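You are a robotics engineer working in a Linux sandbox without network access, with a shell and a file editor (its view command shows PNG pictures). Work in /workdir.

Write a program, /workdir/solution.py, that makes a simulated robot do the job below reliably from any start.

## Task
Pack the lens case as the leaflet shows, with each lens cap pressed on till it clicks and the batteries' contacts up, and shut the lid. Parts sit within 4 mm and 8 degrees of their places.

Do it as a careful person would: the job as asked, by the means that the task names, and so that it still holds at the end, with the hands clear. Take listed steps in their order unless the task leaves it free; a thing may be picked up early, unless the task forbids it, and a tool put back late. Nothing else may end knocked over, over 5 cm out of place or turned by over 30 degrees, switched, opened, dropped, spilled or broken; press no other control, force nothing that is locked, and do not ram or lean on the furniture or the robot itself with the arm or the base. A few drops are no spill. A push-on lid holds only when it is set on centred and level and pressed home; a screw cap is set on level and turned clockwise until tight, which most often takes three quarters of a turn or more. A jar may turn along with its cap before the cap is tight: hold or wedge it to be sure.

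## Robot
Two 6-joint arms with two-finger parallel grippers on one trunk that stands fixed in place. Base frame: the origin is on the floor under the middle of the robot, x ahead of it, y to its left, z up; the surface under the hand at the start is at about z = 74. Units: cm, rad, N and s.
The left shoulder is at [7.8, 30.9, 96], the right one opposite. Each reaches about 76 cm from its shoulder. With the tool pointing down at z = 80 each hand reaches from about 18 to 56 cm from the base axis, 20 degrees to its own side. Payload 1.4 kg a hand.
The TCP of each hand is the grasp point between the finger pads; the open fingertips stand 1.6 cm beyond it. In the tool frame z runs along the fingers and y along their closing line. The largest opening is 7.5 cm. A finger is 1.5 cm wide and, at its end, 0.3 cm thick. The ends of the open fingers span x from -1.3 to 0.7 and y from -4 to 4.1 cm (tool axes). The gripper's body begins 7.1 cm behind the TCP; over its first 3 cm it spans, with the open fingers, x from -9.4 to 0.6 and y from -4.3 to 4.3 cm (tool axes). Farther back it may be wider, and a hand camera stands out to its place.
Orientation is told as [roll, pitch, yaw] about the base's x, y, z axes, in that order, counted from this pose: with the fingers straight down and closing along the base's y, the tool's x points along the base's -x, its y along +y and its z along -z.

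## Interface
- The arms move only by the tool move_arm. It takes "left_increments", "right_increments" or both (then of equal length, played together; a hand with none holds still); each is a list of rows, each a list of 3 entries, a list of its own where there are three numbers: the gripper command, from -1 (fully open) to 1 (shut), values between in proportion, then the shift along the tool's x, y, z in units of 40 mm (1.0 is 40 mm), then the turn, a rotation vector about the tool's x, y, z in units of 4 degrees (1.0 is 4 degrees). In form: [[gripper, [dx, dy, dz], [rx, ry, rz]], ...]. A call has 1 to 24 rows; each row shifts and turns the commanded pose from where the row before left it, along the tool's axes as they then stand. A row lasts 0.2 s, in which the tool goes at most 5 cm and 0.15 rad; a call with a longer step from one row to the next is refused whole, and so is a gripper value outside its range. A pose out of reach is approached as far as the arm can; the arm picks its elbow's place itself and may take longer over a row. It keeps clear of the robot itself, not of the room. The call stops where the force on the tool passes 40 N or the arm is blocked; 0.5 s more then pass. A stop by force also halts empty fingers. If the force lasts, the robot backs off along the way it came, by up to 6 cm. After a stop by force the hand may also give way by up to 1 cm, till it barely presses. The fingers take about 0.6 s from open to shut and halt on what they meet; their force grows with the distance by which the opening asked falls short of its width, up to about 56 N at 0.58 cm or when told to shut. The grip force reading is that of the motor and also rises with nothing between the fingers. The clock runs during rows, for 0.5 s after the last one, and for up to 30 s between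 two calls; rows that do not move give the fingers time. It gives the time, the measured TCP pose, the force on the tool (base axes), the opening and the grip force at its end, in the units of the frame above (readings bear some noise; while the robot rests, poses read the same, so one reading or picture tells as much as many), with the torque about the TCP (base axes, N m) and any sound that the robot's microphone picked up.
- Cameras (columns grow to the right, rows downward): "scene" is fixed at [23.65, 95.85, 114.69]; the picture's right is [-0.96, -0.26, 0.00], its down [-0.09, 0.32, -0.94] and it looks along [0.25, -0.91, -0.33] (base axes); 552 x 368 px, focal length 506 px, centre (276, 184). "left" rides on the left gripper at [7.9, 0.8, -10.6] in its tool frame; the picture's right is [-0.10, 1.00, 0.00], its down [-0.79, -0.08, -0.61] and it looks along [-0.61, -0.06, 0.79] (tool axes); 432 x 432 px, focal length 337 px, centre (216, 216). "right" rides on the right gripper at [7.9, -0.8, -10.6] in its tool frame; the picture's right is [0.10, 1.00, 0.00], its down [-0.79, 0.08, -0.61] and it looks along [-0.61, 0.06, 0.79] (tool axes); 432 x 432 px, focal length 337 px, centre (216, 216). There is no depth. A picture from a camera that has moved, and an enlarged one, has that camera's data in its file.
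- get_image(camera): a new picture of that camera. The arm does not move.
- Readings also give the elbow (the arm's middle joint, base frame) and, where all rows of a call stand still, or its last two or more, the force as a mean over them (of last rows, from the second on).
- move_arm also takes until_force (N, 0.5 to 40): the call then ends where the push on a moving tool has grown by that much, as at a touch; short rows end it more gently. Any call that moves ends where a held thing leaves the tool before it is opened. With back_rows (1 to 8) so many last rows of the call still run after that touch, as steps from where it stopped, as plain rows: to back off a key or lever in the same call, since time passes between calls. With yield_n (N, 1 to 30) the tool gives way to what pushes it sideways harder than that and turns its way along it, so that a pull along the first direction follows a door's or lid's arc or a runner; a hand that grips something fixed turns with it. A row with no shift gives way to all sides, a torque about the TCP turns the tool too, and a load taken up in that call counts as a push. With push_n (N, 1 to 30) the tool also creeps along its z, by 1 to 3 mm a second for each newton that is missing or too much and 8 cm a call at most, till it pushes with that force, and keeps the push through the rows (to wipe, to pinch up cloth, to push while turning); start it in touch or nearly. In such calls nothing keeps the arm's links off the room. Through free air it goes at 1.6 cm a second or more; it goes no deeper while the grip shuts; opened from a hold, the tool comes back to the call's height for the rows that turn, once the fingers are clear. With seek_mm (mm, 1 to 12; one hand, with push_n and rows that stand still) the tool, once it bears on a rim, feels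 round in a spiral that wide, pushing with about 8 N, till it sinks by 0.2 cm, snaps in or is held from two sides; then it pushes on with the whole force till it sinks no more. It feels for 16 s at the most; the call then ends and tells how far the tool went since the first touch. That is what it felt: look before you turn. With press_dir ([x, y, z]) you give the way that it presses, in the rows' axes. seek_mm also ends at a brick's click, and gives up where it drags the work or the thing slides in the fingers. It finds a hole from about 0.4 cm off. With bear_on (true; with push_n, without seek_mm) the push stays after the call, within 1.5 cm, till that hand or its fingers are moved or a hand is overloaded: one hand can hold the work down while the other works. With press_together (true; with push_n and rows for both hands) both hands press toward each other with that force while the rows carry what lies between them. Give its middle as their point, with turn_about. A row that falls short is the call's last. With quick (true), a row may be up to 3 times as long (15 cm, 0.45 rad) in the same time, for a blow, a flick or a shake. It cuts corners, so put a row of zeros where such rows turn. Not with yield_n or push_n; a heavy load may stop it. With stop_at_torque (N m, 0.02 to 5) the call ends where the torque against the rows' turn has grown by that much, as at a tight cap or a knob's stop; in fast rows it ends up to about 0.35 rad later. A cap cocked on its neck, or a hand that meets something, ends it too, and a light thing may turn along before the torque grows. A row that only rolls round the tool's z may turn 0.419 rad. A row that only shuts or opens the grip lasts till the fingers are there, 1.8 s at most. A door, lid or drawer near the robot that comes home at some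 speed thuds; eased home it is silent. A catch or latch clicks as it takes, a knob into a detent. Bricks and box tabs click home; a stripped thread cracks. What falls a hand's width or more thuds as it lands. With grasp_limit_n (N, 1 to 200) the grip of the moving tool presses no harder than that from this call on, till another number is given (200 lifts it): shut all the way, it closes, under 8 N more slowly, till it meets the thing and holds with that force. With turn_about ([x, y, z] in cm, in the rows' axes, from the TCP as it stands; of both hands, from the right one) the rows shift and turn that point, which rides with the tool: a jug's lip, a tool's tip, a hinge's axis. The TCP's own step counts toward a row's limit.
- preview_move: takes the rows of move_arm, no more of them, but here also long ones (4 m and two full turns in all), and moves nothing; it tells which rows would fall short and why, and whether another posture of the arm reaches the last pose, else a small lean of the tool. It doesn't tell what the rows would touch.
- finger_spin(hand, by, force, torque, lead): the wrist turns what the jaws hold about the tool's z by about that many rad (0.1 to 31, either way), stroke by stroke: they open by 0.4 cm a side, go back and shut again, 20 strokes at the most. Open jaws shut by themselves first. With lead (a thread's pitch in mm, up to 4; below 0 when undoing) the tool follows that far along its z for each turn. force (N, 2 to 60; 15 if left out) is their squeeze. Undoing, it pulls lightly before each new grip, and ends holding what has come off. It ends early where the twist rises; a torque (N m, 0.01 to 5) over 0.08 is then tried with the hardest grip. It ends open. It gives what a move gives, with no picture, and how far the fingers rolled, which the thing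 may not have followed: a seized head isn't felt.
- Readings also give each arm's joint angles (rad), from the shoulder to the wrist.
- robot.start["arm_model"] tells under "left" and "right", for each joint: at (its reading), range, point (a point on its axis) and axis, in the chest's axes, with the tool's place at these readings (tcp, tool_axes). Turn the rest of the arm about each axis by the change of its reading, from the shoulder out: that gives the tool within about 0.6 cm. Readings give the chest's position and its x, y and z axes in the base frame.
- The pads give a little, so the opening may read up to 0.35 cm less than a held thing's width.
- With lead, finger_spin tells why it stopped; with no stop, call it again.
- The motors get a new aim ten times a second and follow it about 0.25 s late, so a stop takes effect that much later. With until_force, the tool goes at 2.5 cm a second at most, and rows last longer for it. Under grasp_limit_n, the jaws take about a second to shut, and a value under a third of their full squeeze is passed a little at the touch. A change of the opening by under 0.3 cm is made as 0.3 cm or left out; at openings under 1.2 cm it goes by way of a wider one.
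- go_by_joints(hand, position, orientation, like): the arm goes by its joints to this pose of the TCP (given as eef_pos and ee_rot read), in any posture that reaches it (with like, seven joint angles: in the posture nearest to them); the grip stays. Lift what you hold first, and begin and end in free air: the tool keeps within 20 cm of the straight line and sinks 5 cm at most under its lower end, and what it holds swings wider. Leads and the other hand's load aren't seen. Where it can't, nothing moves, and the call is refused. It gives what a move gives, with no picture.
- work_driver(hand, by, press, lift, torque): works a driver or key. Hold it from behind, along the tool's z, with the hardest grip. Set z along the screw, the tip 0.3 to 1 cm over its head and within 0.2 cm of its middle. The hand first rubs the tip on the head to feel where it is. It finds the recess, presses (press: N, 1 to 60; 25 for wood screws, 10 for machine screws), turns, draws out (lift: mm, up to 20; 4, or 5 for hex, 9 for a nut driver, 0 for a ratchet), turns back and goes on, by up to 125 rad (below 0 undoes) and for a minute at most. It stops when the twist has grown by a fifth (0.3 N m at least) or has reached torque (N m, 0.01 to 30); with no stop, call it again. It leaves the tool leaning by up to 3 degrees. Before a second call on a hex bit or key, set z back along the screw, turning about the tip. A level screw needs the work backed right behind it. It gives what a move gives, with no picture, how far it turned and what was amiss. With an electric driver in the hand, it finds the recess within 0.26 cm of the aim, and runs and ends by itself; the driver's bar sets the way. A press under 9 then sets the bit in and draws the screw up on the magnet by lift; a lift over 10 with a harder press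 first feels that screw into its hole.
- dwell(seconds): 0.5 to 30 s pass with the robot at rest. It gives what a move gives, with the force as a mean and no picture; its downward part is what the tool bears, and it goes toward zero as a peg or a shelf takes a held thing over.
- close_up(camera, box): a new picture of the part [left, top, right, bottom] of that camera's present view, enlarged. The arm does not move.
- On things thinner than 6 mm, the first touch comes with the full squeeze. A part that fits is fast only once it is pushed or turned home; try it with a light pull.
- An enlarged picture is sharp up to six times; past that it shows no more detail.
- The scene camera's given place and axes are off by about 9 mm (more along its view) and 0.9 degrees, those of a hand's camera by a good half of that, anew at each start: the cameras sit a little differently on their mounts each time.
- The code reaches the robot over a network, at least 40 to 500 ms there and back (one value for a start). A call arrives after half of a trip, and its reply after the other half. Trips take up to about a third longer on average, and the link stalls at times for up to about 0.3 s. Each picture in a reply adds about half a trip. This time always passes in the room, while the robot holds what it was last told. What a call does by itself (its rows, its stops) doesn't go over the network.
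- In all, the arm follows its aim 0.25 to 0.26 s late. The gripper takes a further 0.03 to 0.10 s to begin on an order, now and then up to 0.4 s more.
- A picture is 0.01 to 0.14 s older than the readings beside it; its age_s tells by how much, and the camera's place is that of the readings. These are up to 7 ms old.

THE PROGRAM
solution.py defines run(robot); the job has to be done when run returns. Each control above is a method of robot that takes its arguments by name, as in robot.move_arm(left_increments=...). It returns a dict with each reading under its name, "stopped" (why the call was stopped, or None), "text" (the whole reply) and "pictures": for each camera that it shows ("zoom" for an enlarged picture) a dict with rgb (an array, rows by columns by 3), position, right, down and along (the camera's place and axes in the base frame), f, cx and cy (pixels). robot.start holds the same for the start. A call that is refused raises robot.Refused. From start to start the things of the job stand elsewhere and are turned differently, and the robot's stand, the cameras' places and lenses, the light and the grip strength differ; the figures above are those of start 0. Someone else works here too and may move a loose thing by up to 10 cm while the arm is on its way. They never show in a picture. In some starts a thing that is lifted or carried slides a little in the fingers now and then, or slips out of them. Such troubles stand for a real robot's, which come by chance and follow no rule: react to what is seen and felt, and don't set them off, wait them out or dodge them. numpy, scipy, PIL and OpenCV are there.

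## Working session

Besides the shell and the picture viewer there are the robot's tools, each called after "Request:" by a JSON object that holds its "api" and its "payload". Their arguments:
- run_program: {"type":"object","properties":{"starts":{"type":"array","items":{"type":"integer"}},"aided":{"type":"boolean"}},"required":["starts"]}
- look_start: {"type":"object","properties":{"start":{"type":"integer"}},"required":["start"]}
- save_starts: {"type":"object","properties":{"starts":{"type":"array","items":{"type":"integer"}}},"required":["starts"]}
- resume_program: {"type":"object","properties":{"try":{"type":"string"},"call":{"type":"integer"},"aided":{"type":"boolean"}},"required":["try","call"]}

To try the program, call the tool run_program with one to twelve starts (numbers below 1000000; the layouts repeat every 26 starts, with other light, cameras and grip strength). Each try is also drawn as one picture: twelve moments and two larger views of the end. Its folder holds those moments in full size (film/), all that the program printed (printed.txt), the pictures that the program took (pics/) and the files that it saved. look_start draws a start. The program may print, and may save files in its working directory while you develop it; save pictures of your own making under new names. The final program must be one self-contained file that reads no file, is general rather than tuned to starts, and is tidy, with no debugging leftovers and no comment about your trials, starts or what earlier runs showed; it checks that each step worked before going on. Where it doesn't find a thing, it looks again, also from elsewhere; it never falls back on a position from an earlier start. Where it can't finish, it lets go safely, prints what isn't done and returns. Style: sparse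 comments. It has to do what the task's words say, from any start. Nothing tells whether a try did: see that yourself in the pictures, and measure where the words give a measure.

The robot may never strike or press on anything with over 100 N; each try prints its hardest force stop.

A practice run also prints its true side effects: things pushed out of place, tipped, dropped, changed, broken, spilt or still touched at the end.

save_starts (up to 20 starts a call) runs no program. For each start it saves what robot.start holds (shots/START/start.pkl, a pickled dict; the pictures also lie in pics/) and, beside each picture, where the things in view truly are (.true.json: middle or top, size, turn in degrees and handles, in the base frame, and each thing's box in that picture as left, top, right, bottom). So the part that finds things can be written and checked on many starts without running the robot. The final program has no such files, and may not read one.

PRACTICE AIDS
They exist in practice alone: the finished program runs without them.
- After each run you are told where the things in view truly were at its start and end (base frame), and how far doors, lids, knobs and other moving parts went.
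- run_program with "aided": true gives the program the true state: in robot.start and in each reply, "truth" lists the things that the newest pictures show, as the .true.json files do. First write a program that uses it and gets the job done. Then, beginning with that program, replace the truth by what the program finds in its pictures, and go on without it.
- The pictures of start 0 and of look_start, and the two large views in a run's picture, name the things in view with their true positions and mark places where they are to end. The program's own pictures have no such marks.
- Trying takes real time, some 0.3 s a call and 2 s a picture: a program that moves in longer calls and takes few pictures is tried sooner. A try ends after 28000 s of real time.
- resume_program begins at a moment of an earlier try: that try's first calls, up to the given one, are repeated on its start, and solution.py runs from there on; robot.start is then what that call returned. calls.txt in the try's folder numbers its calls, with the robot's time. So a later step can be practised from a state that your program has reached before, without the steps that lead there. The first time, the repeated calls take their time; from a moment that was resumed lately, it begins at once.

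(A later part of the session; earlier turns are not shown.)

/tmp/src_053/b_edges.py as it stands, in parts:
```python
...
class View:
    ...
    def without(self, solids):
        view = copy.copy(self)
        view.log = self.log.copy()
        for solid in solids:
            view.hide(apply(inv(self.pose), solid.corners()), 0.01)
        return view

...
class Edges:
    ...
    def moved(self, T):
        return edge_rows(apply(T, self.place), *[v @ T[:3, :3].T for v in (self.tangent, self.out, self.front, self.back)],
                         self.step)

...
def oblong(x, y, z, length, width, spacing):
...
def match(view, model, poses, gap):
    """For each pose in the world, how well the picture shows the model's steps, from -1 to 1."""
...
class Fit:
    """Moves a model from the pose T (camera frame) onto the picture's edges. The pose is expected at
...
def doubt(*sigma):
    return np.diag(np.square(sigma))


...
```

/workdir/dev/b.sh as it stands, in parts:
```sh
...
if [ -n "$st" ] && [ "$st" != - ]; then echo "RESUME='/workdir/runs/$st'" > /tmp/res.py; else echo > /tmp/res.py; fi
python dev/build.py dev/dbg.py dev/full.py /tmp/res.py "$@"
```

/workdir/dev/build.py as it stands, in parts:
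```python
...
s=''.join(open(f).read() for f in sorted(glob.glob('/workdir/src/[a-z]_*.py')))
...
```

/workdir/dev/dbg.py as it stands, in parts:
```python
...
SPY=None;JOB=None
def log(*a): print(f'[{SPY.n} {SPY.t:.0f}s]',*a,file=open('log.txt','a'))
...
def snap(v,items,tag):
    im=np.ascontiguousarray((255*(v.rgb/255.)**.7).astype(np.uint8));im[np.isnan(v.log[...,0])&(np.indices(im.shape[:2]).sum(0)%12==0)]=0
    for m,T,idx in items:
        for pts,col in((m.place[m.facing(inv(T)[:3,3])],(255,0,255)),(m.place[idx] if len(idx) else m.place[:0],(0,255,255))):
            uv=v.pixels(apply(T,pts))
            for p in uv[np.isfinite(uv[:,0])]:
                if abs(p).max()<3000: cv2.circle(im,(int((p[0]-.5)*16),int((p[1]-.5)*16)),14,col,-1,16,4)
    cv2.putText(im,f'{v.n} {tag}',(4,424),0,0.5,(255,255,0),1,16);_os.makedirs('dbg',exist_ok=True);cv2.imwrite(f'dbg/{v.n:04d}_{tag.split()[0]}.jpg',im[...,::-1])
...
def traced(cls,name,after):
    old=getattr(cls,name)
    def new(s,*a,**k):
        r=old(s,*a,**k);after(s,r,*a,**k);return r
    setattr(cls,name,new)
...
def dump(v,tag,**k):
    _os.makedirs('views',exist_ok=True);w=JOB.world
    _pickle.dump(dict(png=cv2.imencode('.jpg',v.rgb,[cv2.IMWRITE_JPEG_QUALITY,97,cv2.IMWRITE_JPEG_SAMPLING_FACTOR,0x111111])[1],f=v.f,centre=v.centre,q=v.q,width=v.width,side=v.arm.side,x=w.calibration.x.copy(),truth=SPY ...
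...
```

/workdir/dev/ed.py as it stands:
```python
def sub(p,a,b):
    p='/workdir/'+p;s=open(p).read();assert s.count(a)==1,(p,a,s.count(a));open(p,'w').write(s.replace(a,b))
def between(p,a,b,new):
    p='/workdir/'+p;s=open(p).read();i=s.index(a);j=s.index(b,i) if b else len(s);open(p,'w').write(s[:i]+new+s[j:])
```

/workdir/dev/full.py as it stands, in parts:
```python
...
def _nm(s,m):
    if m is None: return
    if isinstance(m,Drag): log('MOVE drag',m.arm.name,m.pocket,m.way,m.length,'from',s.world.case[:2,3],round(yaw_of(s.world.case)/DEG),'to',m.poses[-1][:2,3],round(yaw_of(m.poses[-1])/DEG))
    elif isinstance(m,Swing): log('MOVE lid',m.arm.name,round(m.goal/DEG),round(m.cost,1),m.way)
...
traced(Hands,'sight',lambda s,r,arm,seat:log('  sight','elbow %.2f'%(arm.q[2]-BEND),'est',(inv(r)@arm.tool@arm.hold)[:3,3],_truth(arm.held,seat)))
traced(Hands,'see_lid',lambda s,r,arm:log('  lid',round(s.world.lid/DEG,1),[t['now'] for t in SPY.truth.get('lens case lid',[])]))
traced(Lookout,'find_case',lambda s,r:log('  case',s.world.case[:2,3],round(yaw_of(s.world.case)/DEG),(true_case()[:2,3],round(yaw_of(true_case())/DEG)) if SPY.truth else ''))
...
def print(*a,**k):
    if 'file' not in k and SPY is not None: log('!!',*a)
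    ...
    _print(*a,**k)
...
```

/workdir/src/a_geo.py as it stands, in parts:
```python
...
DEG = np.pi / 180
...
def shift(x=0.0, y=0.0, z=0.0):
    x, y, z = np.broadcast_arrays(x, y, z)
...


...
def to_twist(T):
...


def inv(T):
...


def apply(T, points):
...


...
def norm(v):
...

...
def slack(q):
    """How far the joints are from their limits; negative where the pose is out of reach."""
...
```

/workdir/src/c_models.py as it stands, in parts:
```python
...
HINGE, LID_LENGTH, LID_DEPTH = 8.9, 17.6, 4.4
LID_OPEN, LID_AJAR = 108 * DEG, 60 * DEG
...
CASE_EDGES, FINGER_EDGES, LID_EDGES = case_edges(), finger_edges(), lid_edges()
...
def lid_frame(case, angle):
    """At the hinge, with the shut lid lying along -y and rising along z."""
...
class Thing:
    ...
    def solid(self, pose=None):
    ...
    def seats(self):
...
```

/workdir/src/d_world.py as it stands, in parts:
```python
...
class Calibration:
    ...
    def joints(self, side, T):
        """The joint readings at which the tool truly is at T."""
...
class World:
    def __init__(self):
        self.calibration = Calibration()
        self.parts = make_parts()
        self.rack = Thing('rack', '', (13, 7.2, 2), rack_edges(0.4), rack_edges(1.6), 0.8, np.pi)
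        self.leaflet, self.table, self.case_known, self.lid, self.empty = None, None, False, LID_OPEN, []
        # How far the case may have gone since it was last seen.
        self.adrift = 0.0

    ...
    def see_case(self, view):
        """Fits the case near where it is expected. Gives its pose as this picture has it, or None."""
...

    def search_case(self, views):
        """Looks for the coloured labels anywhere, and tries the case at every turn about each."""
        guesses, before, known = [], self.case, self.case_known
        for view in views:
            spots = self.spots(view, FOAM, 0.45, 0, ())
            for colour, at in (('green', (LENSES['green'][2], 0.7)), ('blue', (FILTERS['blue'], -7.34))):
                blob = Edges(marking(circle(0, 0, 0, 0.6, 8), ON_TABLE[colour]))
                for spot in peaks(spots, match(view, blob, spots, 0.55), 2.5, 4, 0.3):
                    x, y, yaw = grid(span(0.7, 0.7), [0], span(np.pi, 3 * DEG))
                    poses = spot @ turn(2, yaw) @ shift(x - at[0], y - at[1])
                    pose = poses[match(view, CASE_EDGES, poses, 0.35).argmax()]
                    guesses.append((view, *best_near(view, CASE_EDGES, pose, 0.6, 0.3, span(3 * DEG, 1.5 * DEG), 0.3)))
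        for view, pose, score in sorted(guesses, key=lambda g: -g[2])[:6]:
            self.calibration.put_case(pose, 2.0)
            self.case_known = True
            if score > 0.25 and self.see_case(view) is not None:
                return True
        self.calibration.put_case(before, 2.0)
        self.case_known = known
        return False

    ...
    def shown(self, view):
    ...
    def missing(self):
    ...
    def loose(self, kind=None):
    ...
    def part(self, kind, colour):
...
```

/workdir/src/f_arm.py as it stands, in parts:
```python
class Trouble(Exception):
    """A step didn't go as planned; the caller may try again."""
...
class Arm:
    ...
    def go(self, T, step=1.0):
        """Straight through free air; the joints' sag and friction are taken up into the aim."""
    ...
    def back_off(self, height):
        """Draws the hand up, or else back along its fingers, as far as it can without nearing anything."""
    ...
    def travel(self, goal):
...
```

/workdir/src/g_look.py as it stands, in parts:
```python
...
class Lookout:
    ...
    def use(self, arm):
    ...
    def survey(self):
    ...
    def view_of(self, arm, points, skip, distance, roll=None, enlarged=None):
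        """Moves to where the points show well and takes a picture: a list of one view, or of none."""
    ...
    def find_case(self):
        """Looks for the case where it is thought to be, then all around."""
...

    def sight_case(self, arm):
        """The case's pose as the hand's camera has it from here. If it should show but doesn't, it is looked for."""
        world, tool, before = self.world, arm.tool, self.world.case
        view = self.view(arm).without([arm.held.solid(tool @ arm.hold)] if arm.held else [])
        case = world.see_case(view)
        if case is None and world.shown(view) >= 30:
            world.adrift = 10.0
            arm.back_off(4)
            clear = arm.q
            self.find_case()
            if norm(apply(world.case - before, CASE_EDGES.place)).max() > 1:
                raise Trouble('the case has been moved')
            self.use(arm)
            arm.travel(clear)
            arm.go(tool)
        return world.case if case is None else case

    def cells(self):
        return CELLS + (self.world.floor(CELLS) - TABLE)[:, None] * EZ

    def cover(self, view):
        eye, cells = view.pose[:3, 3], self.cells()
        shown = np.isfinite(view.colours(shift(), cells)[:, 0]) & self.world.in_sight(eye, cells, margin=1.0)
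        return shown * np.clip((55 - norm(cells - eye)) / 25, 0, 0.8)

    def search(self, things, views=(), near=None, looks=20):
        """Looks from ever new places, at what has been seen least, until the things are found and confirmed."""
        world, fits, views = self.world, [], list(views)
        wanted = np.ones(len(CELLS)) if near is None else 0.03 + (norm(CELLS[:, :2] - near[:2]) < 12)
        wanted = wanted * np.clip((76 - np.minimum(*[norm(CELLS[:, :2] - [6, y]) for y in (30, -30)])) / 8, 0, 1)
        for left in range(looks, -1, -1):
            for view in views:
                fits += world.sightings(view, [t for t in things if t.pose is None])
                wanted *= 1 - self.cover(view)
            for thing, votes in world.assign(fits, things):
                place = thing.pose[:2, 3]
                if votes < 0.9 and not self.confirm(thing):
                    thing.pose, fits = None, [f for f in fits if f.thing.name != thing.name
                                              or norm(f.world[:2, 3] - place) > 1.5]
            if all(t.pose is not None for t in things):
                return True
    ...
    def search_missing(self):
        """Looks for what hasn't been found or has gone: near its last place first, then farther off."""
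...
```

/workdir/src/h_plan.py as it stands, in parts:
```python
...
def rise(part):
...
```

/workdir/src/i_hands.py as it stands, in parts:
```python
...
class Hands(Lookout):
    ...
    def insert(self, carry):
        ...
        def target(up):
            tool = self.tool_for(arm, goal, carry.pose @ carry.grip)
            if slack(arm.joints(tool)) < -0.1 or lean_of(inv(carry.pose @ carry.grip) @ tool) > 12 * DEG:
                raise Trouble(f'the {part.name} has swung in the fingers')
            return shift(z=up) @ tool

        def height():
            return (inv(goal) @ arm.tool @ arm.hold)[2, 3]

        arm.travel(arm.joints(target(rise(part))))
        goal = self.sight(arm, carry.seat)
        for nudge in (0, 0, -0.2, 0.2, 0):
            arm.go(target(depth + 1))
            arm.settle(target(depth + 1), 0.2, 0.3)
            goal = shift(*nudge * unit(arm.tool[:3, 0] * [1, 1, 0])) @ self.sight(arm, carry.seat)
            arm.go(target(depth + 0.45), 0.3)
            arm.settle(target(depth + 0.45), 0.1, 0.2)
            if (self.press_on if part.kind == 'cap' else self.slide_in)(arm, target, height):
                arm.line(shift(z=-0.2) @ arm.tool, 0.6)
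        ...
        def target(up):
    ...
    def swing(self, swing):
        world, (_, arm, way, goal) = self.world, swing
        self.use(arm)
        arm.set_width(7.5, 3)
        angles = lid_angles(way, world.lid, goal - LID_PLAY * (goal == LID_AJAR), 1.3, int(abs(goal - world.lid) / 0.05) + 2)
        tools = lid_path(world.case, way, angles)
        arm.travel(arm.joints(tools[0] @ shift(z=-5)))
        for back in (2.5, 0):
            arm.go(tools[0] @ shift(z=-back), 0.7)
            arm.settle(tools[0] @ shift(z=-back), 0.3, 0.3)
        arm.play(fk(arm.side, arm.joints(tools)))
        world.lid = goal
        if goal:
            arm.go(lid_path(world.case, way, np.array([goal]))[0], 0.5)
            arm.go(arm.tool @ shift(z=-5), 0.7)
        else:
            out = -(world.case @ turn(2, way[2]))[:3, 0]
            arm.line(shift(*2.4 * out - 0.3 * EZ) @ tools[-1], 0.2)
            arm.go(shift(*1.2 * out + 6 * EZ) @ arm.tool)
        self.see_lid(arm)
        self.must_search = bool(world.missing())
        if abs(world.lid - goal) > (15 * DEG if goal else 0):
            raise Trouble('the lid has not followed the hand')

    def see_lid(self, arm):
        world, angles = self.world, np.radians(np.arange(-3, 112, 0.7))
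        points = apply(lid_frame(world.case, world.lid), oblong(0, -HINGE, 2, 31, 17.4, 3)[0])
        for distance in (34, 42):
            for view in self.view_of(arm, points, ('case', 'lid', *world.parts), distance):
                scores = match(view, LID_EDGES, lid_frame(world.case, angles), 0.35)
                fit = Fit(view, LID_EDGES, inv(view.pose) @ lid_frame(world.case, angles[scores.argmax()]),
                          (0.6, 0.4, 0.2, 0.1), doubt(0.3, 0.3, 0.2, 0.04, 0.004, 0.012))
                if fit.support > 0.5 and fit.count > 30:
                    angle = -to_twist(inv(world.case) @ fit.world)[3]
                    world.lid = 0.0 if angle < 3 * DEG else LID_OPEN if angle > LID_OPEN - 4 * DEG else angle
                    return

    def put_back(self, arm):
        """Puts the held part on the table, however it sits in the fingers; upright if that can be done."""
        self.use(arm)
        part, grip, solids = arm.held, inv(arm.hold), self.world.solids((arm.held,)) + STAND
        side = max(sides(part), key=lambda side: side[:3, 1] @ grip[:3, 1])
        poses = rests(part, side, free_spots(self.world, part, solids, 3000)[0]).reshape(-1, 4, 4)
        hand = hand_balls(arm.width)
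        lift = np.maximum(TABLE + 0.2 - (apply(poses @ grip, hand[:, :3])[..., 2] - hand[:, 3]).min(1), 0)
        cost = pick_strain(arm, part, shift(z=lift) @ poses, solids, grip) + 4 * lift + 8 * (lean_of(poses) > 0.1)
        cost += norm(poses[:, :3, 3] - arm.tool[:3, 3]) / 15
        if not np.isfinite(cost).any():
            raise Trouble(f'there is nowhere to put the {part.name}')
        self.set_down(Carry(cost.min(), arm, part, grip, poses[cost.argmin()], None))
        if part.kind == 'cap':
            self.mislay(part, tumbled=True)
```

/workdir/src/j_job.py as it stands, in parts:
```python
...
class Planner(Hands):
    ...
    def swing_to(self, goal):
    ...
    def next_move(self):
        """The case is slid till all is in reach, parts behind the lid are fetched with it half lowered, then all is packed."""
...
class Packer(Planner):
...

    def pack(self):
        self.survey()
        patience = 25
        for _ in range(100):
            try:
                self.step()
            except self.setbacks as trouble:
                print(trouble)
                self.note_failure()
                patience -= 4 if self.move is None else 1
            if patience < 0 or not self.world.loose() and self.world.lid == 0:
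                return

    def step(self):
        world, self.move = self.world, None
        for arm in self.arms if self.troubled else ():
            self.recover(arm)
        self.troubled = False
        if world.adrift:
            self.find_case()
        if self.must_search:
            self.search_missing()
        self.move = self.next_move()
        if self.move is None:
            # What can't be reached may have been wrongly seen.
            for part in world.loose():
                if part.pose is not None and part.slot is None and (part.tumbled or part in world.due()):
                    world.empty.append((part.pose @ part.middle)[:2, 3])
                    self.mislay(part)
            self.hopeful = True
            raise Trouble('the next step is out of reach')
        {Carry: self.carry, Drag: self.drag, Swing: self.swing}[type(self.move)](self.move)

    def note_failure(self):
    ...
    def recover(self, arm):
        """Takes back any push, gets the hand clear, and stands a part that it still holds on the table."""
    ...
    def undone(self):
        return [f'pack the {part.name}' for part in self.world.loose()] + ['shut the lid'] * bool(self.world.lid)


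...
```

```bash
cd /workdir; grep -l "the case was not found" runs/0[3-6]*/log.txt | tr '\n' ' '; grep -B6 -A3 "case has been moved" runs/0[3-6]*/log.txt | cut -c1-200 | head -70
```

```text
runs/053_start78/log.txt runs/057_start104/log.txt-[77 161s]   search True [] leaflet True
runs/057_start104/log.txt-[77 161s]   table [ 20.   -46.59  61.16  38.51] cal [ 0.05  0.26  0.05  1.97  0.11 -1.92  0.21  0.2  -0.39 -0.03  0.03  0.    0.01  0.53  0.86  0.03  0.02 -0.29  0.13  1.15 -
runs/057_start104/log.txt-  0.51 -0.42 -0.16]
runs/057_start104/log.txt-[77 161s] MOVE drag right [10.3 -4. ] [-0.71  0.71] 3 from [35.4  -3.02] -90 to [34.4 -1.4] -96
runs/057_start104/log.txt-[82 180s]   case unseen, shown 108 sight_case
runs/057_start104/log.txt-[85 187s]   case [39.22 -5.75] -85 (array([40.2 , -6.11]), -86)
runs/057_start104/log.txt:[85 187s] !! the case has been moved
runs/057_start104/log.txt-[85 187s] RECOVER
runs/057_start104/log.txt-[88 191s]   case [39.27 -5.84] -86 (array([40.2 , -6.11]), -86)
runs/057_start104/log.txt-[88 191s] MOVE drag right [ 3.5 -4. ] [-0.92  0.38] 7 from [39.27 -5.84] -86 to [33.41 -3.88] -96
--
runs/059_start99/log.txt-[89 182s]   table [ 25.2  -38.8   69.25  38.61] cal [ 0.29  0.92 -0.51 -0.94  3.07  0.68 -0.24  0.22 -0.22  0.35 -0.12  0.    0.27  0.17  0.81 -0.58  0.3   0.2  -0.41  1.32  0
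runs/059_start99/log.txt- -0.16  0.13 -0.18]
runs/059_start99/log.txt-[89 182s] MOVE drag right [10.3 -4. ] [-0.92  0.38] 5 from [47.43  0.19] -78 to [44.85  1.57] -89
runs/059_start99/log.txt-[94 197s]   case unseen, shown 90 sight_case
runs/059_start99/log.txt-[97 202s]   case unseen, shown 252 find_case
runs/059_start99/log.txt-[97 202s]   case [53.15 -6.24] -70 (array([53.01, -5.63]), -69)
runs/059_start99/log.txt:[97 202s] !! the case has been moved
runs/059_start99/log.txt-[97 202s] RECOVER
runs/059_start99/log.txt-[100 210s]   case [53.15 -6.34] -70 (array([53.01, -5.63]), -69)
runs/059_start99/log.txt-[100 210s] MOVE drag right [3.88 4.2 ] [-0.92  0.38] 9 from [53.15 -6.34] -70 to [45.   -2.53] -74
--
runs/060_start116/log.txt-[505 946s]   hold s0.94 n51 w0.72 shift [-0.01 -0.02 -0.03] turn [-0.52  0.05  0.2 ]
runs/060_start116/log.txt-[505 946s]   sight elbow 1.37 est [-0.49  0.    3.73] TRUE [-0.52 -0.02  3.6 ] yaw 0 tilt [91]
runs/060_start116/log.txt-[525 976s]   IN False h 3.37 [ 2.9 11.7  9.9] TRUE [-0.32 -0.01  3.4 ] yaw 0 tilt [91]
runs/060_start116/log.txt-[528 979s]   hold s0.89 n48 w0.75 shift [-0.11 -0.    0.11] turn [-1.25  0.94  0.57]
runs/060_start116/log.txt-[542 995s]   case unseen, shown 129 sight_case
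runs/060_start116/log.txt-[546 1001s]   case [38.82 -3.64] -90 (array([39.3 , -4.22]), -91)
runs/060_start116/log.txt:[546 1001s] !! the case has been moved
runs/060_start116/log.txt-[546 1001s] RECOVER
runs/060_start116/log.txt-[548 1003s]   hold s1.00 n53 w0.72 shift [-0.07 -0.02  0.02] turn [-0.52  1.11  0.09]
runs/060_start116/log.txt-[550 1008s]   hold s0.96 n51 w0.72 shift [ 0.    0.02 -0.05] turn [ 0.27 -0.12  0.11]
```

```bash
cd /workdir/dev; cp -r ../src /tmp/src_062; python - <<'E'
from ed import *
between('src/i_hands.py',"    def see_lid(self, arm):","    def put_back","")
sub('src/i_hands.py',"""        arm.travel(arm.joints(tools[0] @ shift(z=-5)))
        for back""","""        arm.travel(arm.joints(tools[0] @ shift(z=-5)))
        seen = world.lid_angle(self.view(arm))
        if seen is None or abs(seen - world.lid) > 3 * DEG:
            self.recheck_case(arm)
        for back""")
sub('src/i_hands.py',"""        world.lid = goal
        if goal:""","""        world.lid, world.lid_seen = goal, False
        if goal:""")
sub('src/i_hands.py',"""        self.see_lid(arm)
        self.must_search = bool(world.missing())
""","""        self.check_lid(arm)
""")
sub('src/i_hands.py',"""        arm.travel(arm.joints(target(rise(part))))
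""","""        ups = [up for up in np.linspace(depth + 1, rise(part), 6) if slack(arm.joints(target(up))) > 0]
        arm.travel(arm.joints(target(max(ups, default=depth + 1))))
""")
between('src/g_look.py',"    def sight_case(self, arm):","    def cells(self):",'''    def sight_case(self, arm):
        """The case's pose as the hand's camera has it from here. If it should show but doesn't, it is looked for."""
        view = self.view(arm).without([arm.held.solid(arm.tool @ arm.hold)] if arm.held else [])
        case = self.world.see_case(view)
        if case is None and self.world.shown(view) >= 30:
            self.recheck_case(arm)
        return self.world.case if case is None else case

    def recheck_case(self, arm):
        """Looks at the case from farther off, and comes back if it has not been moved."""
        world, tool, before = self.world, arm.tool, self.world.case
        world.adrift = 10.0
        arm.back_off(4)
        clear = arm.q
        self.find_case()
        if norm(apply(world.case - before, CASE_EDGES.place)).max() > 1:
            raise Trouble('the case has been moved')
        self.use(arm)
        arm.travel(clear)
        arm.go(tool)

    def see_lid(self, arm):
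        world = self.world
        self.use(arm)
        points = apply(lid_frame(world.case, world.lid), oblong(0, -HINGE, 2, 31, 17.4, 3)[0])
        for distance in (34, 42):
            for view in self.view_of(arm, points, ('case', 'lid', *world.parts), distance):
                angle = world.lid_angle(view)
                if angle is not None:
                    world.lid = 0.0 if angle < 3 * DEG else LID_OPEN if angle > LID_OPEN - 4 * DEG else angle
                    return True
        return False

    def check_lid(self, arm):
        """A lid that doesn't show may have been moved with its case, and doesn't count as shut."""
        world = self.world
        if not self.see_lid(arm):
            world.lid, world.adrift = world.lid or LID_OPEN, 10.0
            self.find_case()
            self.see_lid(arm)
        world.lid_seen, self.must_search = True, bool(world.missing())

''')
sub('src/d_world.py',"""    def search_case(self, views):""",'''    def lid_angle(self, view):
        """How far the lid is open, or None if the picture doesn't show it on the case."""
        poses = lid_frame(self.case, np.radians(np.arange(-3, 112, 0.7)))
        fit = Fit(view, LID_EDGES, inv(view.pose) @ poses[match(view, LID_EDGES, poses, 0.35).argmax()],
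                  (0.6, 0.4, 0.2, 0.1), doubt(0.3, 0.3, 0.2, 0.04, 0.004, 0.012))
        return -to_twist(inv(self.case) @ fit.world)[3] if fit.support > 0.5 and fit.count > 30 else None

    def search_case(self, views):''')
sub('src/d_world.py',"""        self.leaflet, self.table, self.case_known, self.lid, self.empty = None, None, False, LID_OPEN, []
""","""        self.leaflet, self.table, self.case_known, self.empty = None, None, False, []
        self.lid, self.lid_seen = LID_OPEN, True
""")
between('src/j_job.py',"    def pack(self):","        self.move = self.next_move()",'''    def pack(self):
        self.survey()
        patience = 25
        for _ in range(100):
            try:
                self.take_stock()
                if not self.undone():
                    return
                self.step()
            except self.setbacks as trouble:
                print(trouble)
                self.note_failure()
                patience -= 4 if self.move is None else 1
            if patience < 0:
                return

    def take_stock(self):
        """Gets the hands clear after a setback, and looks again at whatever is in doubt."""
        world, self.move = self.world, None
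        for arm in self.arms if self.troubled else ():
            self.recover(arm)
        self.troubled = False
        if not world.lid_seen:
            self.check_lid(min(self.arms, key=lambda arm: arm.parked))
        if world.adrift and world.lid > LID_AJAR / 2:
            self.find_case()
        if self.must_search:
            self.search_missing()

    def step(self):
        world = self.world
''')
sub('src/j_job.py',"""        return [f'pack the {part.name}' for part in self.world.loose()] + ['shut the lid'] * bool(self.world.lid)
""","""        shut = self.world.lid == 0 and self.world.lid_seen
        return [f'pack the {part.name}' for part in self.world.loose()] + ['shut the lid'] * (not shut)
""")
sub('dev/full.py',"traced(Hands,'see_lid',lambda s,r,arm:log('  lid',round(s.world.lid/DEG,1),[t['now'] for t in SPY.truth.get('lens case lid',[])]))",
"""traced(Lookout,'see_lid',lambda s,r,arm:log('  lid',r,round(s.world.lid/DEG,1),[t['now'] for t in SPY.truth.get('lens case lid',[])]))
def _la(s,r,view):
    f=view.last;snap(view,[(f.model,f.pose,f.index)],f'lid s{f.support:.2f} n{f.count}');dump(view,'lid')
    log('  lid_angle',None if r is None else round(r/DEG,1),f's{f.support:.2f} n{f.count}',_sys._getframe(2).f_code.co_name,'shown',s.shown(view))
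traced(World,'lid_angle',_la)""")
E
grep -n "def step" -A 18 ../src/j_job.py; grep -n "def swing(" -A 32 ../src/i_hands.py
cat > lidonly.py <<'E'
# lid test: lower the lid to ajar, open it, shut it
def _nx(s):
    s.k=getattr(s,'k',0)
    if s.world.lid==0: 
        for p in s.world.parts: p.seat=p.seats()[0]
        return None
    seq=[LID_AJAR,LID_OPEN,0.0]
    g=seq[min(s.k,2)];m=s.swing_to(g);s.k+=1
    if m is None and s.k<3: s.k=3;m=s.swing_to(0.0)
    _nm(s,m);return m
Packer.next_move=_nx
Packer.undone=lambda s:['lid']*(not(s.world.lid==0 and s.world.lid_seen))
Packer.search_missing=lambda s:None
E
cd ..; bash dev/b.sh - dev/lidonly.py; python dev/undef.py
```

```text
291:    def step(self):
292-        world = self.world
293-        self.move = self.next_move()
294-        if self.move is None:
295-            # What can't be reached may have been wrongly seen.
296-            for part in world.loose():
297-                if part.pose is not None and part.slot is None and (part.tumbled or part in world.due()):
298-                    world.empty.append((part.pose @ part.middle)[:2, 3])
299-                    self.mislay(part)
300-            self.hopeful = True
301-            raise Trouble('the next step is out of reach')
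302-        {Carry: self.carry, Drag: self.drag, Swing: self.swing}[type(self.move)](self.move)
303-
304-    def note_failure(self):
305-        self.troubled = True
306-        if isinstance(self.move, Carry):
307-            self.move.part.failures += 1
308-        if isinstance(self.move, Drag):
309-            self.bad_pockets.append(tuple(self.move.pocket))
236:    def swing(self, swing):
237-        world, (_, arm, way, goal) = self.world, swing
238-        self.use(arm)
239-        arm.set_width(7.5, 3)
240-        angles = lid_angles(way, world.lid, goal - LID_PLAY * (goal == LID_AJAR), 1.3, int(abs(goal - world.lid) / 0.05) + 2)
241-        tools = lid_path(world.case, way, angles)
242-        arm.travel(arm.joints(tools[0] @ shift(z=-5)))
243-        seen = world.lid_angle(self.view(arm))
244-        if seen is None or abs(seen - world.lid) > 3 * DEG:
245-            self.recheck_case(arm)
246-        for back in (2.5, 0):
247-            arm.go(tools[0] @ shift(z=-back), 0.7)
248-            arm.settle(tools[0] @ shift(z=-back), 0.3, 0.3)
249-        arm.play(fk(arm.side, arm.joints(tools)))
250-        world.lid, world.lid_seen = goal, False
251-        if goal:
252-            arm.go(lid_path(world.case, way, np.array([goal]))[0], 0.5)
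253-            arm.go(arm.tool @ shift(z=-5), 0.7)
254-        else:
255-            out = -(world.case @ turn(2, way[2]))[:3, 0]
256-            arm.line(shift(*2.4 * out - 0.3 * EZ) @ tools[-1], 0.2)
257-            arm.go(shift(*1.2 * out + 6 * EZ) @ arm.tool)
258-        self.check_lid(arm)
259-        if abs(world.lid - goal) > (15 * DEG if goal else 0):
260-            raise Trouble('the lid has not followed the hand')
261-
262-    def put_back(self, arm):
263-        """Puts the held part on the table, however it sits in the fingers; upright if that can be done."""
264-        self.use(arm)
265-        part, grip, solids = arm.held, inv(arm.hold), self.world.solids((arm.held,)) + STAND
266-        side = max(sides(part), key=lambda side: side[:3, 1] @ grip[:3, 1])
267-        poses = rests(part, side, free_spots(self.world, part, solids, 3000)[0]).reshape(-1, 4, 4)
268-        hand = hand_balls(arm.width)
2785 lines
```

Request:
{"api": "run_program", "payload": {"starts": [6,7,11,18,19,35,40,104], "aided": true}}

```text
start 6: the program ran to its end; ended at 301 s after 126 calls; force stops 0; side effects: none; picture: runs/064_start6/film.png
truly, at the start (base frame, cm): lens case middle [43.2, 3.2, 75.9], turned -89.0 degrees; red-ringed lens middle [30.5, 33.0, 76.4], turned -98.0 degrees; yellow-ringed lens middle [32.9, 47.9, 76.6], turned 131.0 degrees; green-ringed lens middle [47.8, 47.4, 76.7], turned 24.0 degrees; white-ringed lens middle [66.0, 41.1, 76.9], turned 81.0 degrees; orange filter middle [53.9, 27.7, 77.1], turned -57.0 degrees; blue filter middle [49.3, 34.8, 77.1], turned -57.0 degrees; grey filter middle [51.6, 31.3, 77.1], turned -57.0 degrees; camera battery middle [38.0, -20.0, 76.6], turned -91.0 degrees; camera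 battery middle [41.6, -41.7, 76.6], turned 162.0 degrees; red lens cap middle [69.6, -6.6, 74.7], turned 132.0 degrees; green lens cap middle [31.5, -21.3, 74.7], turned -136.0 degrees; white lens cap middle [35.4, -32.4, 74.7], turned -131.0 degrees; filter rack middle [51.6, 31.3, 75.0], turned -57.0 degrees
truly, at the end (base frame, cm): lens case middle [43.2, 3.2, 75.9], turned -90.0 degrees; red-ringed lens middle [30.5, 33.0, 76.4], turned -98.0 degrees; yellow-ringed lens middle [32.9, 47.9, 76.6], turned 131.0 degrees; green-ringed lens middle [47.8, 47.4, 76.7], turned 24.0 degrees; white-ringed lens middle [66.0, 41.1, 76.9], turned 81.0 degrees; orange filter middle [53.9, 27.7, 77.1], turned -57.0 degrees; blue filter middle [49.3, 34.8, 77.1], turned -57.0 degrees; grey filter middle [51.6, 31.3, 77.1], turned -57.0 degrees; camera battery middle [41.6, -41.7, 76.6], turned 162.0 degrees; red lens cap middle [69.6, -6.6, 74.7], turned 132.0 degrees; yellow lens cap middle [59.7, -14.1, 74.7], turned 105.0 degrees; green lens cap middle [31.5, -21.3, 74.7], turned -136.0 degrees; white lens cap middle [35.4, -32.4, 74.7], turned -131.0 degrees
truly, parts that move: lens case lid turns from 0 (shut) to 108 (open) degrees: 108 at the start, -0 to 108 on the way, -0 at the end
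The case is packed and shut.

start 7: the program ran to its end; ended at 305 s after 129 calls; force stops 0; side effects: none; picture: runs/064_start7/film.png
truly, at the start (base frame, cm): lens case middle [35.2, -11.3, 75.9], turned -87.0 degrees; red-ringed lens middle [54.9, -10.1, 76.4], turned -80.0 degrees; yellow-ringed lens middle [28.0, 14.9, 76.6], turned 125.0 degrees; green-ringed lens middle [51.8, 27.9, 76.7], turned 161.0 degrees; white-ringed lens middle [32.4, 26.9, 76.9], turned -119.0 degrees; orange filter middle [45.6, 10.0, 77.1], turned -103.0 degrees; blue filter middle [47.5, 18.1, 77.1], turned -103.0 degrees; grey filter middle [46.6, 14.1, 77.1], turned -103.0 degrees; camera battery middle [42.2, -31.0, 76.6], turned 80.0 degrees; camera battery middle [25.0, -40.7, 76.6], turned 14.0 degrees; red lens cap middle [36.0, -45.4, 74.7], turned -50.0 degrees; yellow lens cap middle [48.5, -37.0, 74.7], turned 87.0 degrees; green lens cap middle [66.1, -24.5, 74.7], turned -82.0 degrees; white lens cap middle [32.0, -36.9, 74.7], turned -13.0 degrees; filter rack middle [46.6, 14.1, 75.0], turned -103.0 degrees; lens case lid middle [51.1, -10.5, 85.5], turned to 108.0 degrees (shut 0.0, open 108.0)
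truly, at the end (base frame, cm): lens case middle [35.2, -11.3, 75.9], turned -87.0 degrees; red-ringed lens middle [54.9, -10.1, 76.4], turned -80.0 degrees; yellow-ringed lens middle [28.0, 14.9, 76.6], turned 125.0 degrees; green-ringed lens middle [51.8, 27.9, 76.7], turned 161.0 degrees; white-ringed lens middle [32.4, 26.9, 76.9], turned -119.0 degrees; orange filter middle [45.6, 10.0, 77.1], turned -103.0 degrees; blue filter middle [47.5, 18.1, 77.1], turned -103.0 degrees; grey filter middle [46.6, 14.1, 77.1], turned -103.0 degrees; camera battery middle [42.2, -31.0, 76.6], turned 80.0 degrees; camera battery middle [25.0, -40.7, 76.6], turned 14.0 degrees; red lens cap middle [36.0, -45.4, 74.7], turned -50.0 degrees; yellow lens cap middle [48.5, -37.0, 74.7], turned 87.0 degrees; green lens cap middle [66.1, -24.5, 74.7], turned -82.0 degrees; white lens cap middle [32.0, -36.9, 74.7], turned -13.0 degrees; lens case lid middle [36.4, -11.2, 80.9], turned to -0.0 degrees (shut 0.0, open 108.0)
truly, parts that move: lens case lid turns from 0 (shut) to 108 (open) degrees: 108 at the start, -0 to 108 on the way, -0 at the end
The case is packed and shut.

start 11: the program ran to its end; ended at 294 s after 127 calls; force stops 0; side effects: none; picture: runs/064_start11/film.png
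truly, at the start (base frame, cm): lens case middle [36.3, 14.2, 75.9], turned -89.0 degrees; red-ringed lens middle [29.7, 37.5, 76.4], turned 47.0 degrees; yellow-ringed lens middle [24.1, 47.1, 76.6], turned -134.0 degrees; green-ringed lens middle [40.0, 42.7, 76.7], turned 28.0 degrees; white-ringed lens middle [26.8, 57.3, 76.9], turned -16.0 degrees; orange filter middle [49.3, 45.0, 77.1], turned -119.0 degrees; blue filter middle [53.4, 52.3, 77.1], turned -119.0 degrees; grey filter middle [51.3, 48.6, 77.1], turned -119.0 degrees; camera battery middle [22.7, 15.0, 76.6], turned -72.0 degrees; red lens cap middle [49.2, -12.2, 74.7], turned -44.0 degrees; green lens cap middle [63.9, 15.1, 74.7], turned -137.0 degrees; white lens cap middle [39.0, -30.7, 74.7], turned 82.0 degrees; filter rack middle [51.3, 48.6, 75.0], turned -119.0 degrees
truly, at the end (base frame, cm): lens case middle [36.3, 14.2, 75.9], turned -89.0 degrees; red-ringed lens middle [29.7, 37.5, 76.4], turned 47.0 degrees; yellow-ringed lens middle [24.1, 47.1, 76.6], turned -134.0 degrees; green-ringed lens middle [40.0, 42.7, 76.7], turned 28.0 degrees; white-ringed lens middle [26.8, 57.3, 76.9], turned -16.0 degrees; orange filter middle [49.3, 45.0, 77.1], turned -119.0 degrees; blue filter middle [53.4, 52.3, 77.1], turned -119.0 degrees; grey filter middle [51.3, 48.6, 77.1], turned -119.0 degrees; camera battery middle [22.7, 15.0, 76.6], turned -72.0 degrees; camera battery middle [58.9, -13.1, 76.6], turned 91.0 degrees; red lens cap middle [49.2, -12.2, 74.7], turned -44.0 degrees; yellow lens cap middle [35.2, -11.3, 74.7], turned -134.0 degrees; green lens cap middle [63.9, 15.1, 74.7], turned -137.0 degrees; white lens cap middle [39.0, -30.7, 74.7], turned 82.0 degrees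; lens case lid middle [37.5, 14.2, 80.9], turned to -0.0 degrees (shut 0.0, open 108.0)
truly, parts that move: lens case lid turns from 0 (shut) to 108 (open) degrees: 108 at the start, -0 to 108 on the way, -0 at the end
The case is packed and shut.

start 18: the program ran to its end; ended at 212 s after 104 calls; force stops 0; side effects: none; picture: runs/064_start18/film.png
truly, at the start (base frame, cm): lens case middle [44.7, -8.2, 75.9], turned 180.0 degrees; red-ringed lens middle [38.6, 24.4, 76.4], turned -122.0 degrees; yellow-ringed lens middle [41.8, 13.1, 76.6], turned -30.0 degrees; green-ringed lens middle [67.9, -0.6, 76.7], turned 40.0 degrees; white-ringed lens middle [53.8, 29.4, 76.9], turned -4.0 degrees; orange filter middle [55.7, 14.3, 77.1], turned -86.0 degrees; blue filter middle [55.1, 22.7, 77.1], turned -86.0 degrees; grey filter middle [55.4, 18.5, 77.1], turned -86.0 degrees; camera battery middle [29.0, -25.8, 76.6], turned -120.0 degrees; red lens cap middle [32.3, -37.6, 74.7], turned 64.0 degrees; yellow lens cap middle [65.9, -48.7, 74.7], turned 176.0 degrees; green lens cap middle [48.2, -40.2, 74.7], turned -167.0 degrees; white lens cap middle [64.5, -33.2, 74.7], turned -80.0 degrees; lens case lid middle [44.7, -24.0, 85.5], turned to 108.0 degrees (shut 0.0, open 108.0); filter rack middle [55.4, 18.5, 75.0], turned -86.0 degrees
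truly, at the end (base frame, cm): lens case middle [44.7, -8.1, 75.9], turned 180.0 degrees; red-ringed lens middle [38.6, 24.4, 76.4], turned -122.0 degrees; yellow-ringed lens middle [41.8, 13.1, 76.6], turned -30.0 degrees; green-ringed lens middle [67.9, -0.6, 76.7], turned 40.0 degrees; white-ringed lens middle [53.8, 29.4, 76.9], turned -4.0 degrees; orange filter middle [55.7, 14.3, 77.1], turned -86.0 degrees; blue filter middle [55.1, 22.7, 77.1], turned -86.0 degrees; grey filter middle [55.4, 18.5, 77.1], turned -86.0 degrees; camera battery middle [29.0, -25.8, 76.6], turned -120.0 degrees; camera battery middle [55.7, -26.8, 76.6], turned -121.0 degrees; red lens cap middle [32.3, -37.6, 74.7], turned 64.0 degrees; yellow lens cap middle [65.9, -48.7, 74.7], turned 176.0 degrees; green lens cap middle [48.2, -40.2, 74.7], turned -167.0 degrees; white lens cap middle [64.5, -33.2, 74.7], turned -80.0 degrees
truly, parts that move: lens case lid turns from 0 (shut) to 108 (open) degrees: 108 at the start, -0 to 108 on the way, -0 at the end
The case is packed and shut.

start 19: the program ran to its end; ended at 231 s after 113 calls; force stops 0; side effects: none; picture: runs/064_start19/film.png
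truly, at the start (base frame, cm): lens case middle [39.1, -1.7, 75.9], turned -96.0 degrees; red-ringed lens middle [40.5, 24.0, 76.4], turned -159.0 degrees; yellow-ringed lens middle [32.1, 24.3, 76.6], turned 109.0 degrees; green-ringed lens middle [48.8, 27.5, 76.7], turned -178.0 degrees; white-ringed lens middle [58.4, 38.4, 76.9], turned -144.0 degrees; orange filter middle [57.6, 21.8, 77.1], turned -97.0 degrees; blue filter middle [58.6, 30.1, 77.1], turned -97.0 degrees; grey filter middle [58.1, 26.0, 77.1], turned -97.0 degrees; camera battery middle [36.0, -22.4, 76.6], turned 58.0 degrees; camera battery middle [38.8, -31.6, 76.6], turned -41.0 degrees; red lens cap middle [67.1, -20.6, 74.7], turned -122.0 degrees; yellow lens cap middle [50.7, -27.0, 74.7], turned 14.0 degrees; green lens cap middle [36.2, -38.8, 74.7], turned -105.0 degrees; lens case lid middle [54.9, -3.5, 85.5], turned to 108.0 degrees (shut 0.0, open 108.0); filter rack middle [58.1, 26.0, 75.0], turned -97.0 degrees
truly, at the end (base frame, cm): lens case middle [39.1, -1.8, 75.9], turned -96.0 degrees; red-ringed lens middle [40.5, 24.0, 76.4], turned -159.0 degrees; yellow-ringed lens middle [32.1, 24.3, 76.6], turned 109.0 degrees; green-ringed lens middle [48.8, 27.5, 76.7], turned -178.0 degrees; white-ringed lens middle [58.4, 38.4, 76.9], turned -144.0 degrees; orange filter middle [57.6, 21.8, 77.1], turned -97.0 degrees; blue filter middle [58.6, 30.1, 77.1], turned -97.0 degrees; grey filter middle [58.1, 26.0, 77.1], turned -97.0 degrees; camera battery middle [35.9, -23.6, 76.6], turned 59.0 degrees; camera battery middle [38.8, -31.6, 76.6], turned -41.0 degrees; yellow lens cap middle [50.7, -27.0, 74.7], turned 14.0 degrees; green lens cap middle [36.2, -38.8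, 74.7], turned -105.0 degrees; white lens cap middle [63.5, -9.7, 74.7], turned 0.0 degrees
truly, parts that move: lens case lid turns from 0 (shut) to 108 (open) degrees: 108 at the start, -0 to 108 on the way, -0 at the end
The case is packed and shut.

start 35: the program ran to its end; ended at 380 s after 175 calls; force stops 0; side effects: none; picture: runs/064_start35/film.png
truly, at the start (base frame, cm): lens case middle [43.5, -7.8, 75.9], turned -174.0 degrees; red-ringed lens middle [44.9, 19.7, 76.4], turned 67.0 degrees; yellow-ringed lens middle [41.3, 28.6, 76.6], turned 88.0 degrees; green-ringed lens middle [45.7, 10.9, 76.7], turned -89.0 degrees; white-ringed lens middle [62.0, 18.0, 76.9], turned 27.0 degrees; orange filter middle [58.5, 30.4, 77.1], turned -66.0 degrees; blue filter middle [55.0, 38.1, 77.1], turned -66.0 degrees; grey filter middle [56.8, 34.3, 77.1], turned -66.0 degrees; camera battery middle [33.8, -39.6, 76.6], turned 102.0 degrees; camera battery middle [40.8, -38.7, 76.6], turned 98.0 degrees; red lens cap middle [65.5, -33.1, 74.7], turned 123.0 degrees; yellow lens cap middle [46.8, -25.0, 74.7], turned 31.0 degrees; green lens cap middle [54.9, -30.9, 74.7], turned 112.0 degrees; white lens cap middle [32.3, -23.9, 74.7], turned 114.0 degrees; lens case lid middle [45.1, -23.6, 85.5], turned to 108.0 degrees (shut 0.0, open 108.0); filter rack middle [56.8, 34.3, 75.0], turned -66.0 degrees
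truly, at the end (base frame, cm): lens case middle [43.5, -7.8, 75.9], turned -174.0 degrees; red-ringed lens middle [44.9, 19.7, 76.4], turned 67.0 degrees; yellow-ringed lens middle [41.3, 28.6, 76.6], turned 88.0 degrees; green-ringed lens middle [45.7, 10.9, 76.7], turned -89.0 degrees; white-ringed lens middle [62.0, 18.0, 76.9], turned 27.0 degrees; orange filter middle [58.5, 30.4, 77.1], turned -66.0 degrees; blue filter middle [55.0, 38.1, 77.1], turned -66.0 degrees; grey filter middle [56.8, 34.3, 77.1], turned -66.0 degrees; camera battery middle [33.8, -39.6, 76.6], turned 102.0 degrees; camera battery middle [40.8, -38.7, 76.6], turned 98.0 degrees; red lens cap middle [65.5, -33.1, 74.7], turned 123.0 degrees; yellow lens cap middle [46.8, -25.0, 74.7], turned 31.0 degrees; green lens cap middle [54.9, -30.9, 74.7], turned 112.0 degrees; white lens cap middle [32.3, -23.9, 74.7], turned 114.0 degrees
truly, parts that move: lens case lid turns from 0 (shut) to 108 (open) degrees: 108 at the start, -0 to 108 on the way, -0 at the end
the right hand met something
The case is packed and shut.

start 40: the program ran to its end; ended at 215 s after 108 calls; force stops 0; side effects: none; picture: runs/064_start40/film.png
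truly, at the start (base frame, cm): lens case middle [33.9, 4.1, 75.9], turned -51.0 degrees; red-ringed lens middle [25.9, 27.8, 76.4], turned -177.0 degrees; yellow-ringed lens middle [32.1, 49.8, 76.6], turned -94.0 degrees; green-ringed lens middle [38.3, 37.0, 76.7], turned 173.0 degrees; white-ringed lens middle [29.0, 42.0, 76.9], turned 99.0 degrees; orange filter middle [48.0, 31.4, 77.1], turned -86.0 degrees; blue filter middle [47.3, 39.7, 77.1], turned -86.0 degrees; grey filter middle [47.6, 35.5, 77.1], turned -86.0 degrees; camera battery middle [30.7, -19.8, 76.6], turned -146.0 degrees; red lens cap middle [46.8, -31.5, 74.7], turned 135.0 degrees; yellow lens cap middle [34.4, -28.8, 74.7], turned -26.0 degrees; green lens cap middle [25.9, -28.9, 74.7], turned -87.0 degrees; white lens cap middle [61.1, -2.6, 74.7], turned 122.0 degrees; lens case lid middle [46.3, 14.1, 85.5], turned to 108.0 degrees (shut 0.0, open 108.0); filter rack middle [47.6, 35.5, 75.0], turned -86.0 degrees; leaflet middle [67.8, 40.8, 87.3], turned -102.0 degrees
truly, at the end (base frame, cm): lens case middle [33.9, 4.1, 75.9], turned -51.0 degrees; red-ringed lens middle [25.9, 27.8, 76.4], turned -177.0 degrees; yellow-ringed lens middle [32.1, 49.8, 76.6], turned -94.0 degrees; green-ringed lens middle [38.3, 37.0, 76.7], turned 173.0 degrees; white-ringed lens middle [29.0, 42.0, 76.9], turned 99.0 degrees; orange filter middle [48.0, 31.4, 77.1], turned -86.0 degrees; blue filter middle [47.3, 39.7, 77.1], turned -86.0 degrees; grey filter middle [47.6, 35.5, 77.1], turned -86.0 degrees; camera battery middle [30.7, -19.8, 76.6], turned -146.0 degrees; camera battery middle [54.7, -23.0, 76.6], turned -32.0 degrees; red lens cap middle [46.8, -31.5, 74.7], turned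 135.0 degrees; yellow lens cap middle [34.4, -28.8, 74.7], turned -26.0 degrees; green lens cap middle [25.9, -28.9, 74.7], turned -87.0 degrees; white lens cap middle [61.1, -2.6, 74.7], turned 122.0 degrees; filter rack middle [47.6, 35.5, 75.0], turned -86.0 degrees
truly, parts that move: lens case lid turns from 0 (shut) to 108 (open) degrees: 108 at the start, -0 to 108 on the way, -0 at the end
The case is packed and shut.

start 104: the program ran to its end; ended at 255 s after 118 calls; force stops 0; side effects: none; picture: runs/064_start104/film.png
truly, at the start (base frame, cm): lens case middle [34.4, -3.1, 75.9], turned -90.0 degrees; red-ringed lens middle [36.9, 20.3, 76.4], turned 43.0 degrees; yellow-ringed lens middle [46.4, 35.8, 76.6], turned 146.0 degrees; green-ringed lens middle [58.6, 9.1, 76.7], turned 87.0 degrees; white-ringed lens middle [35.4, 31.4, 76.9], turned 76.0 degrees; orange filter middle [53.9, 16.2, 77.1], turned -80.0 degrees; blue filter middle [52.5, 24.5, 77.1], turned -80.0 degrees; grey filter middle [53.2, 20.4, 77.1], turned -80.0 degrees; camera battery middle [30.3, -32.7, 76.6], turned 4.0 degrees; camera battery middle [36.5, -28.0, 76.6], turned -14.0 degrees; red lens cap middle [30.6, -43.9, 74.7], turned -62.0 degrees; green lens cap middle [45.1, -40.7, 74.7], turned -172.0 degrees; white lens cap middle [59.1, -17.1, 74.7], turned 5.0 degrees; lens case lid middle [50.3, -3.0, 85.5], turned to 108.0 degrees (shut 0.0, open 108.0); filter rack middle [53.2, 20.4, 75.0], turned -80.0 degrees
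truly, at the end (base frame, cm): lens case middle [34.4, -3.1, 75.9], turned -90.0 degrees; red-ringed lens middle [36.9, 20.3, 76.4], turned 43.0 degrees; yellow-ringed lens middle [46.4, 35.8, 76.6], turned 146.0 degrees; green-ringed lens middle [58.6, 9.1, 76.7], turned 87.0 degrees; white-ringed lens middle [35.4, 31.4, 76.9], turned 76.0 degrees; orange filter middle [53.9, 16.2, 77.1], turned -80.0 degrees; blue filter middle [52.5, 24.5, 77.1], turned -80.0 degrees; grey filter middle [53.2, 20.4, 77.1], turned -80.0 degrees; camera battery middle [30.3, -32.7, 76.6], turned 4.0 degrees; camera battery middle [36.7, -29.8, 76.6], turned -10.0 degrees; red lens cap middle [30.6, -43.9, 74.7], turned -62.0 degrees; yellow lens cap middle [53.5, -7.1, 74.7], turned -154.0 degrees; green lens cap middle [45.1, -40.7, 74.7], turned -172.0 degrees; white lens cap middle [59.1, -17.1, 74.7], turned 5.0 degrees
truly, parts that move: lens case lid turns from 0 (shut) to 108 (open) degrees: 108 at the start, -0 to 108 on the way, -0 at the end
The case is packed and shut.
```

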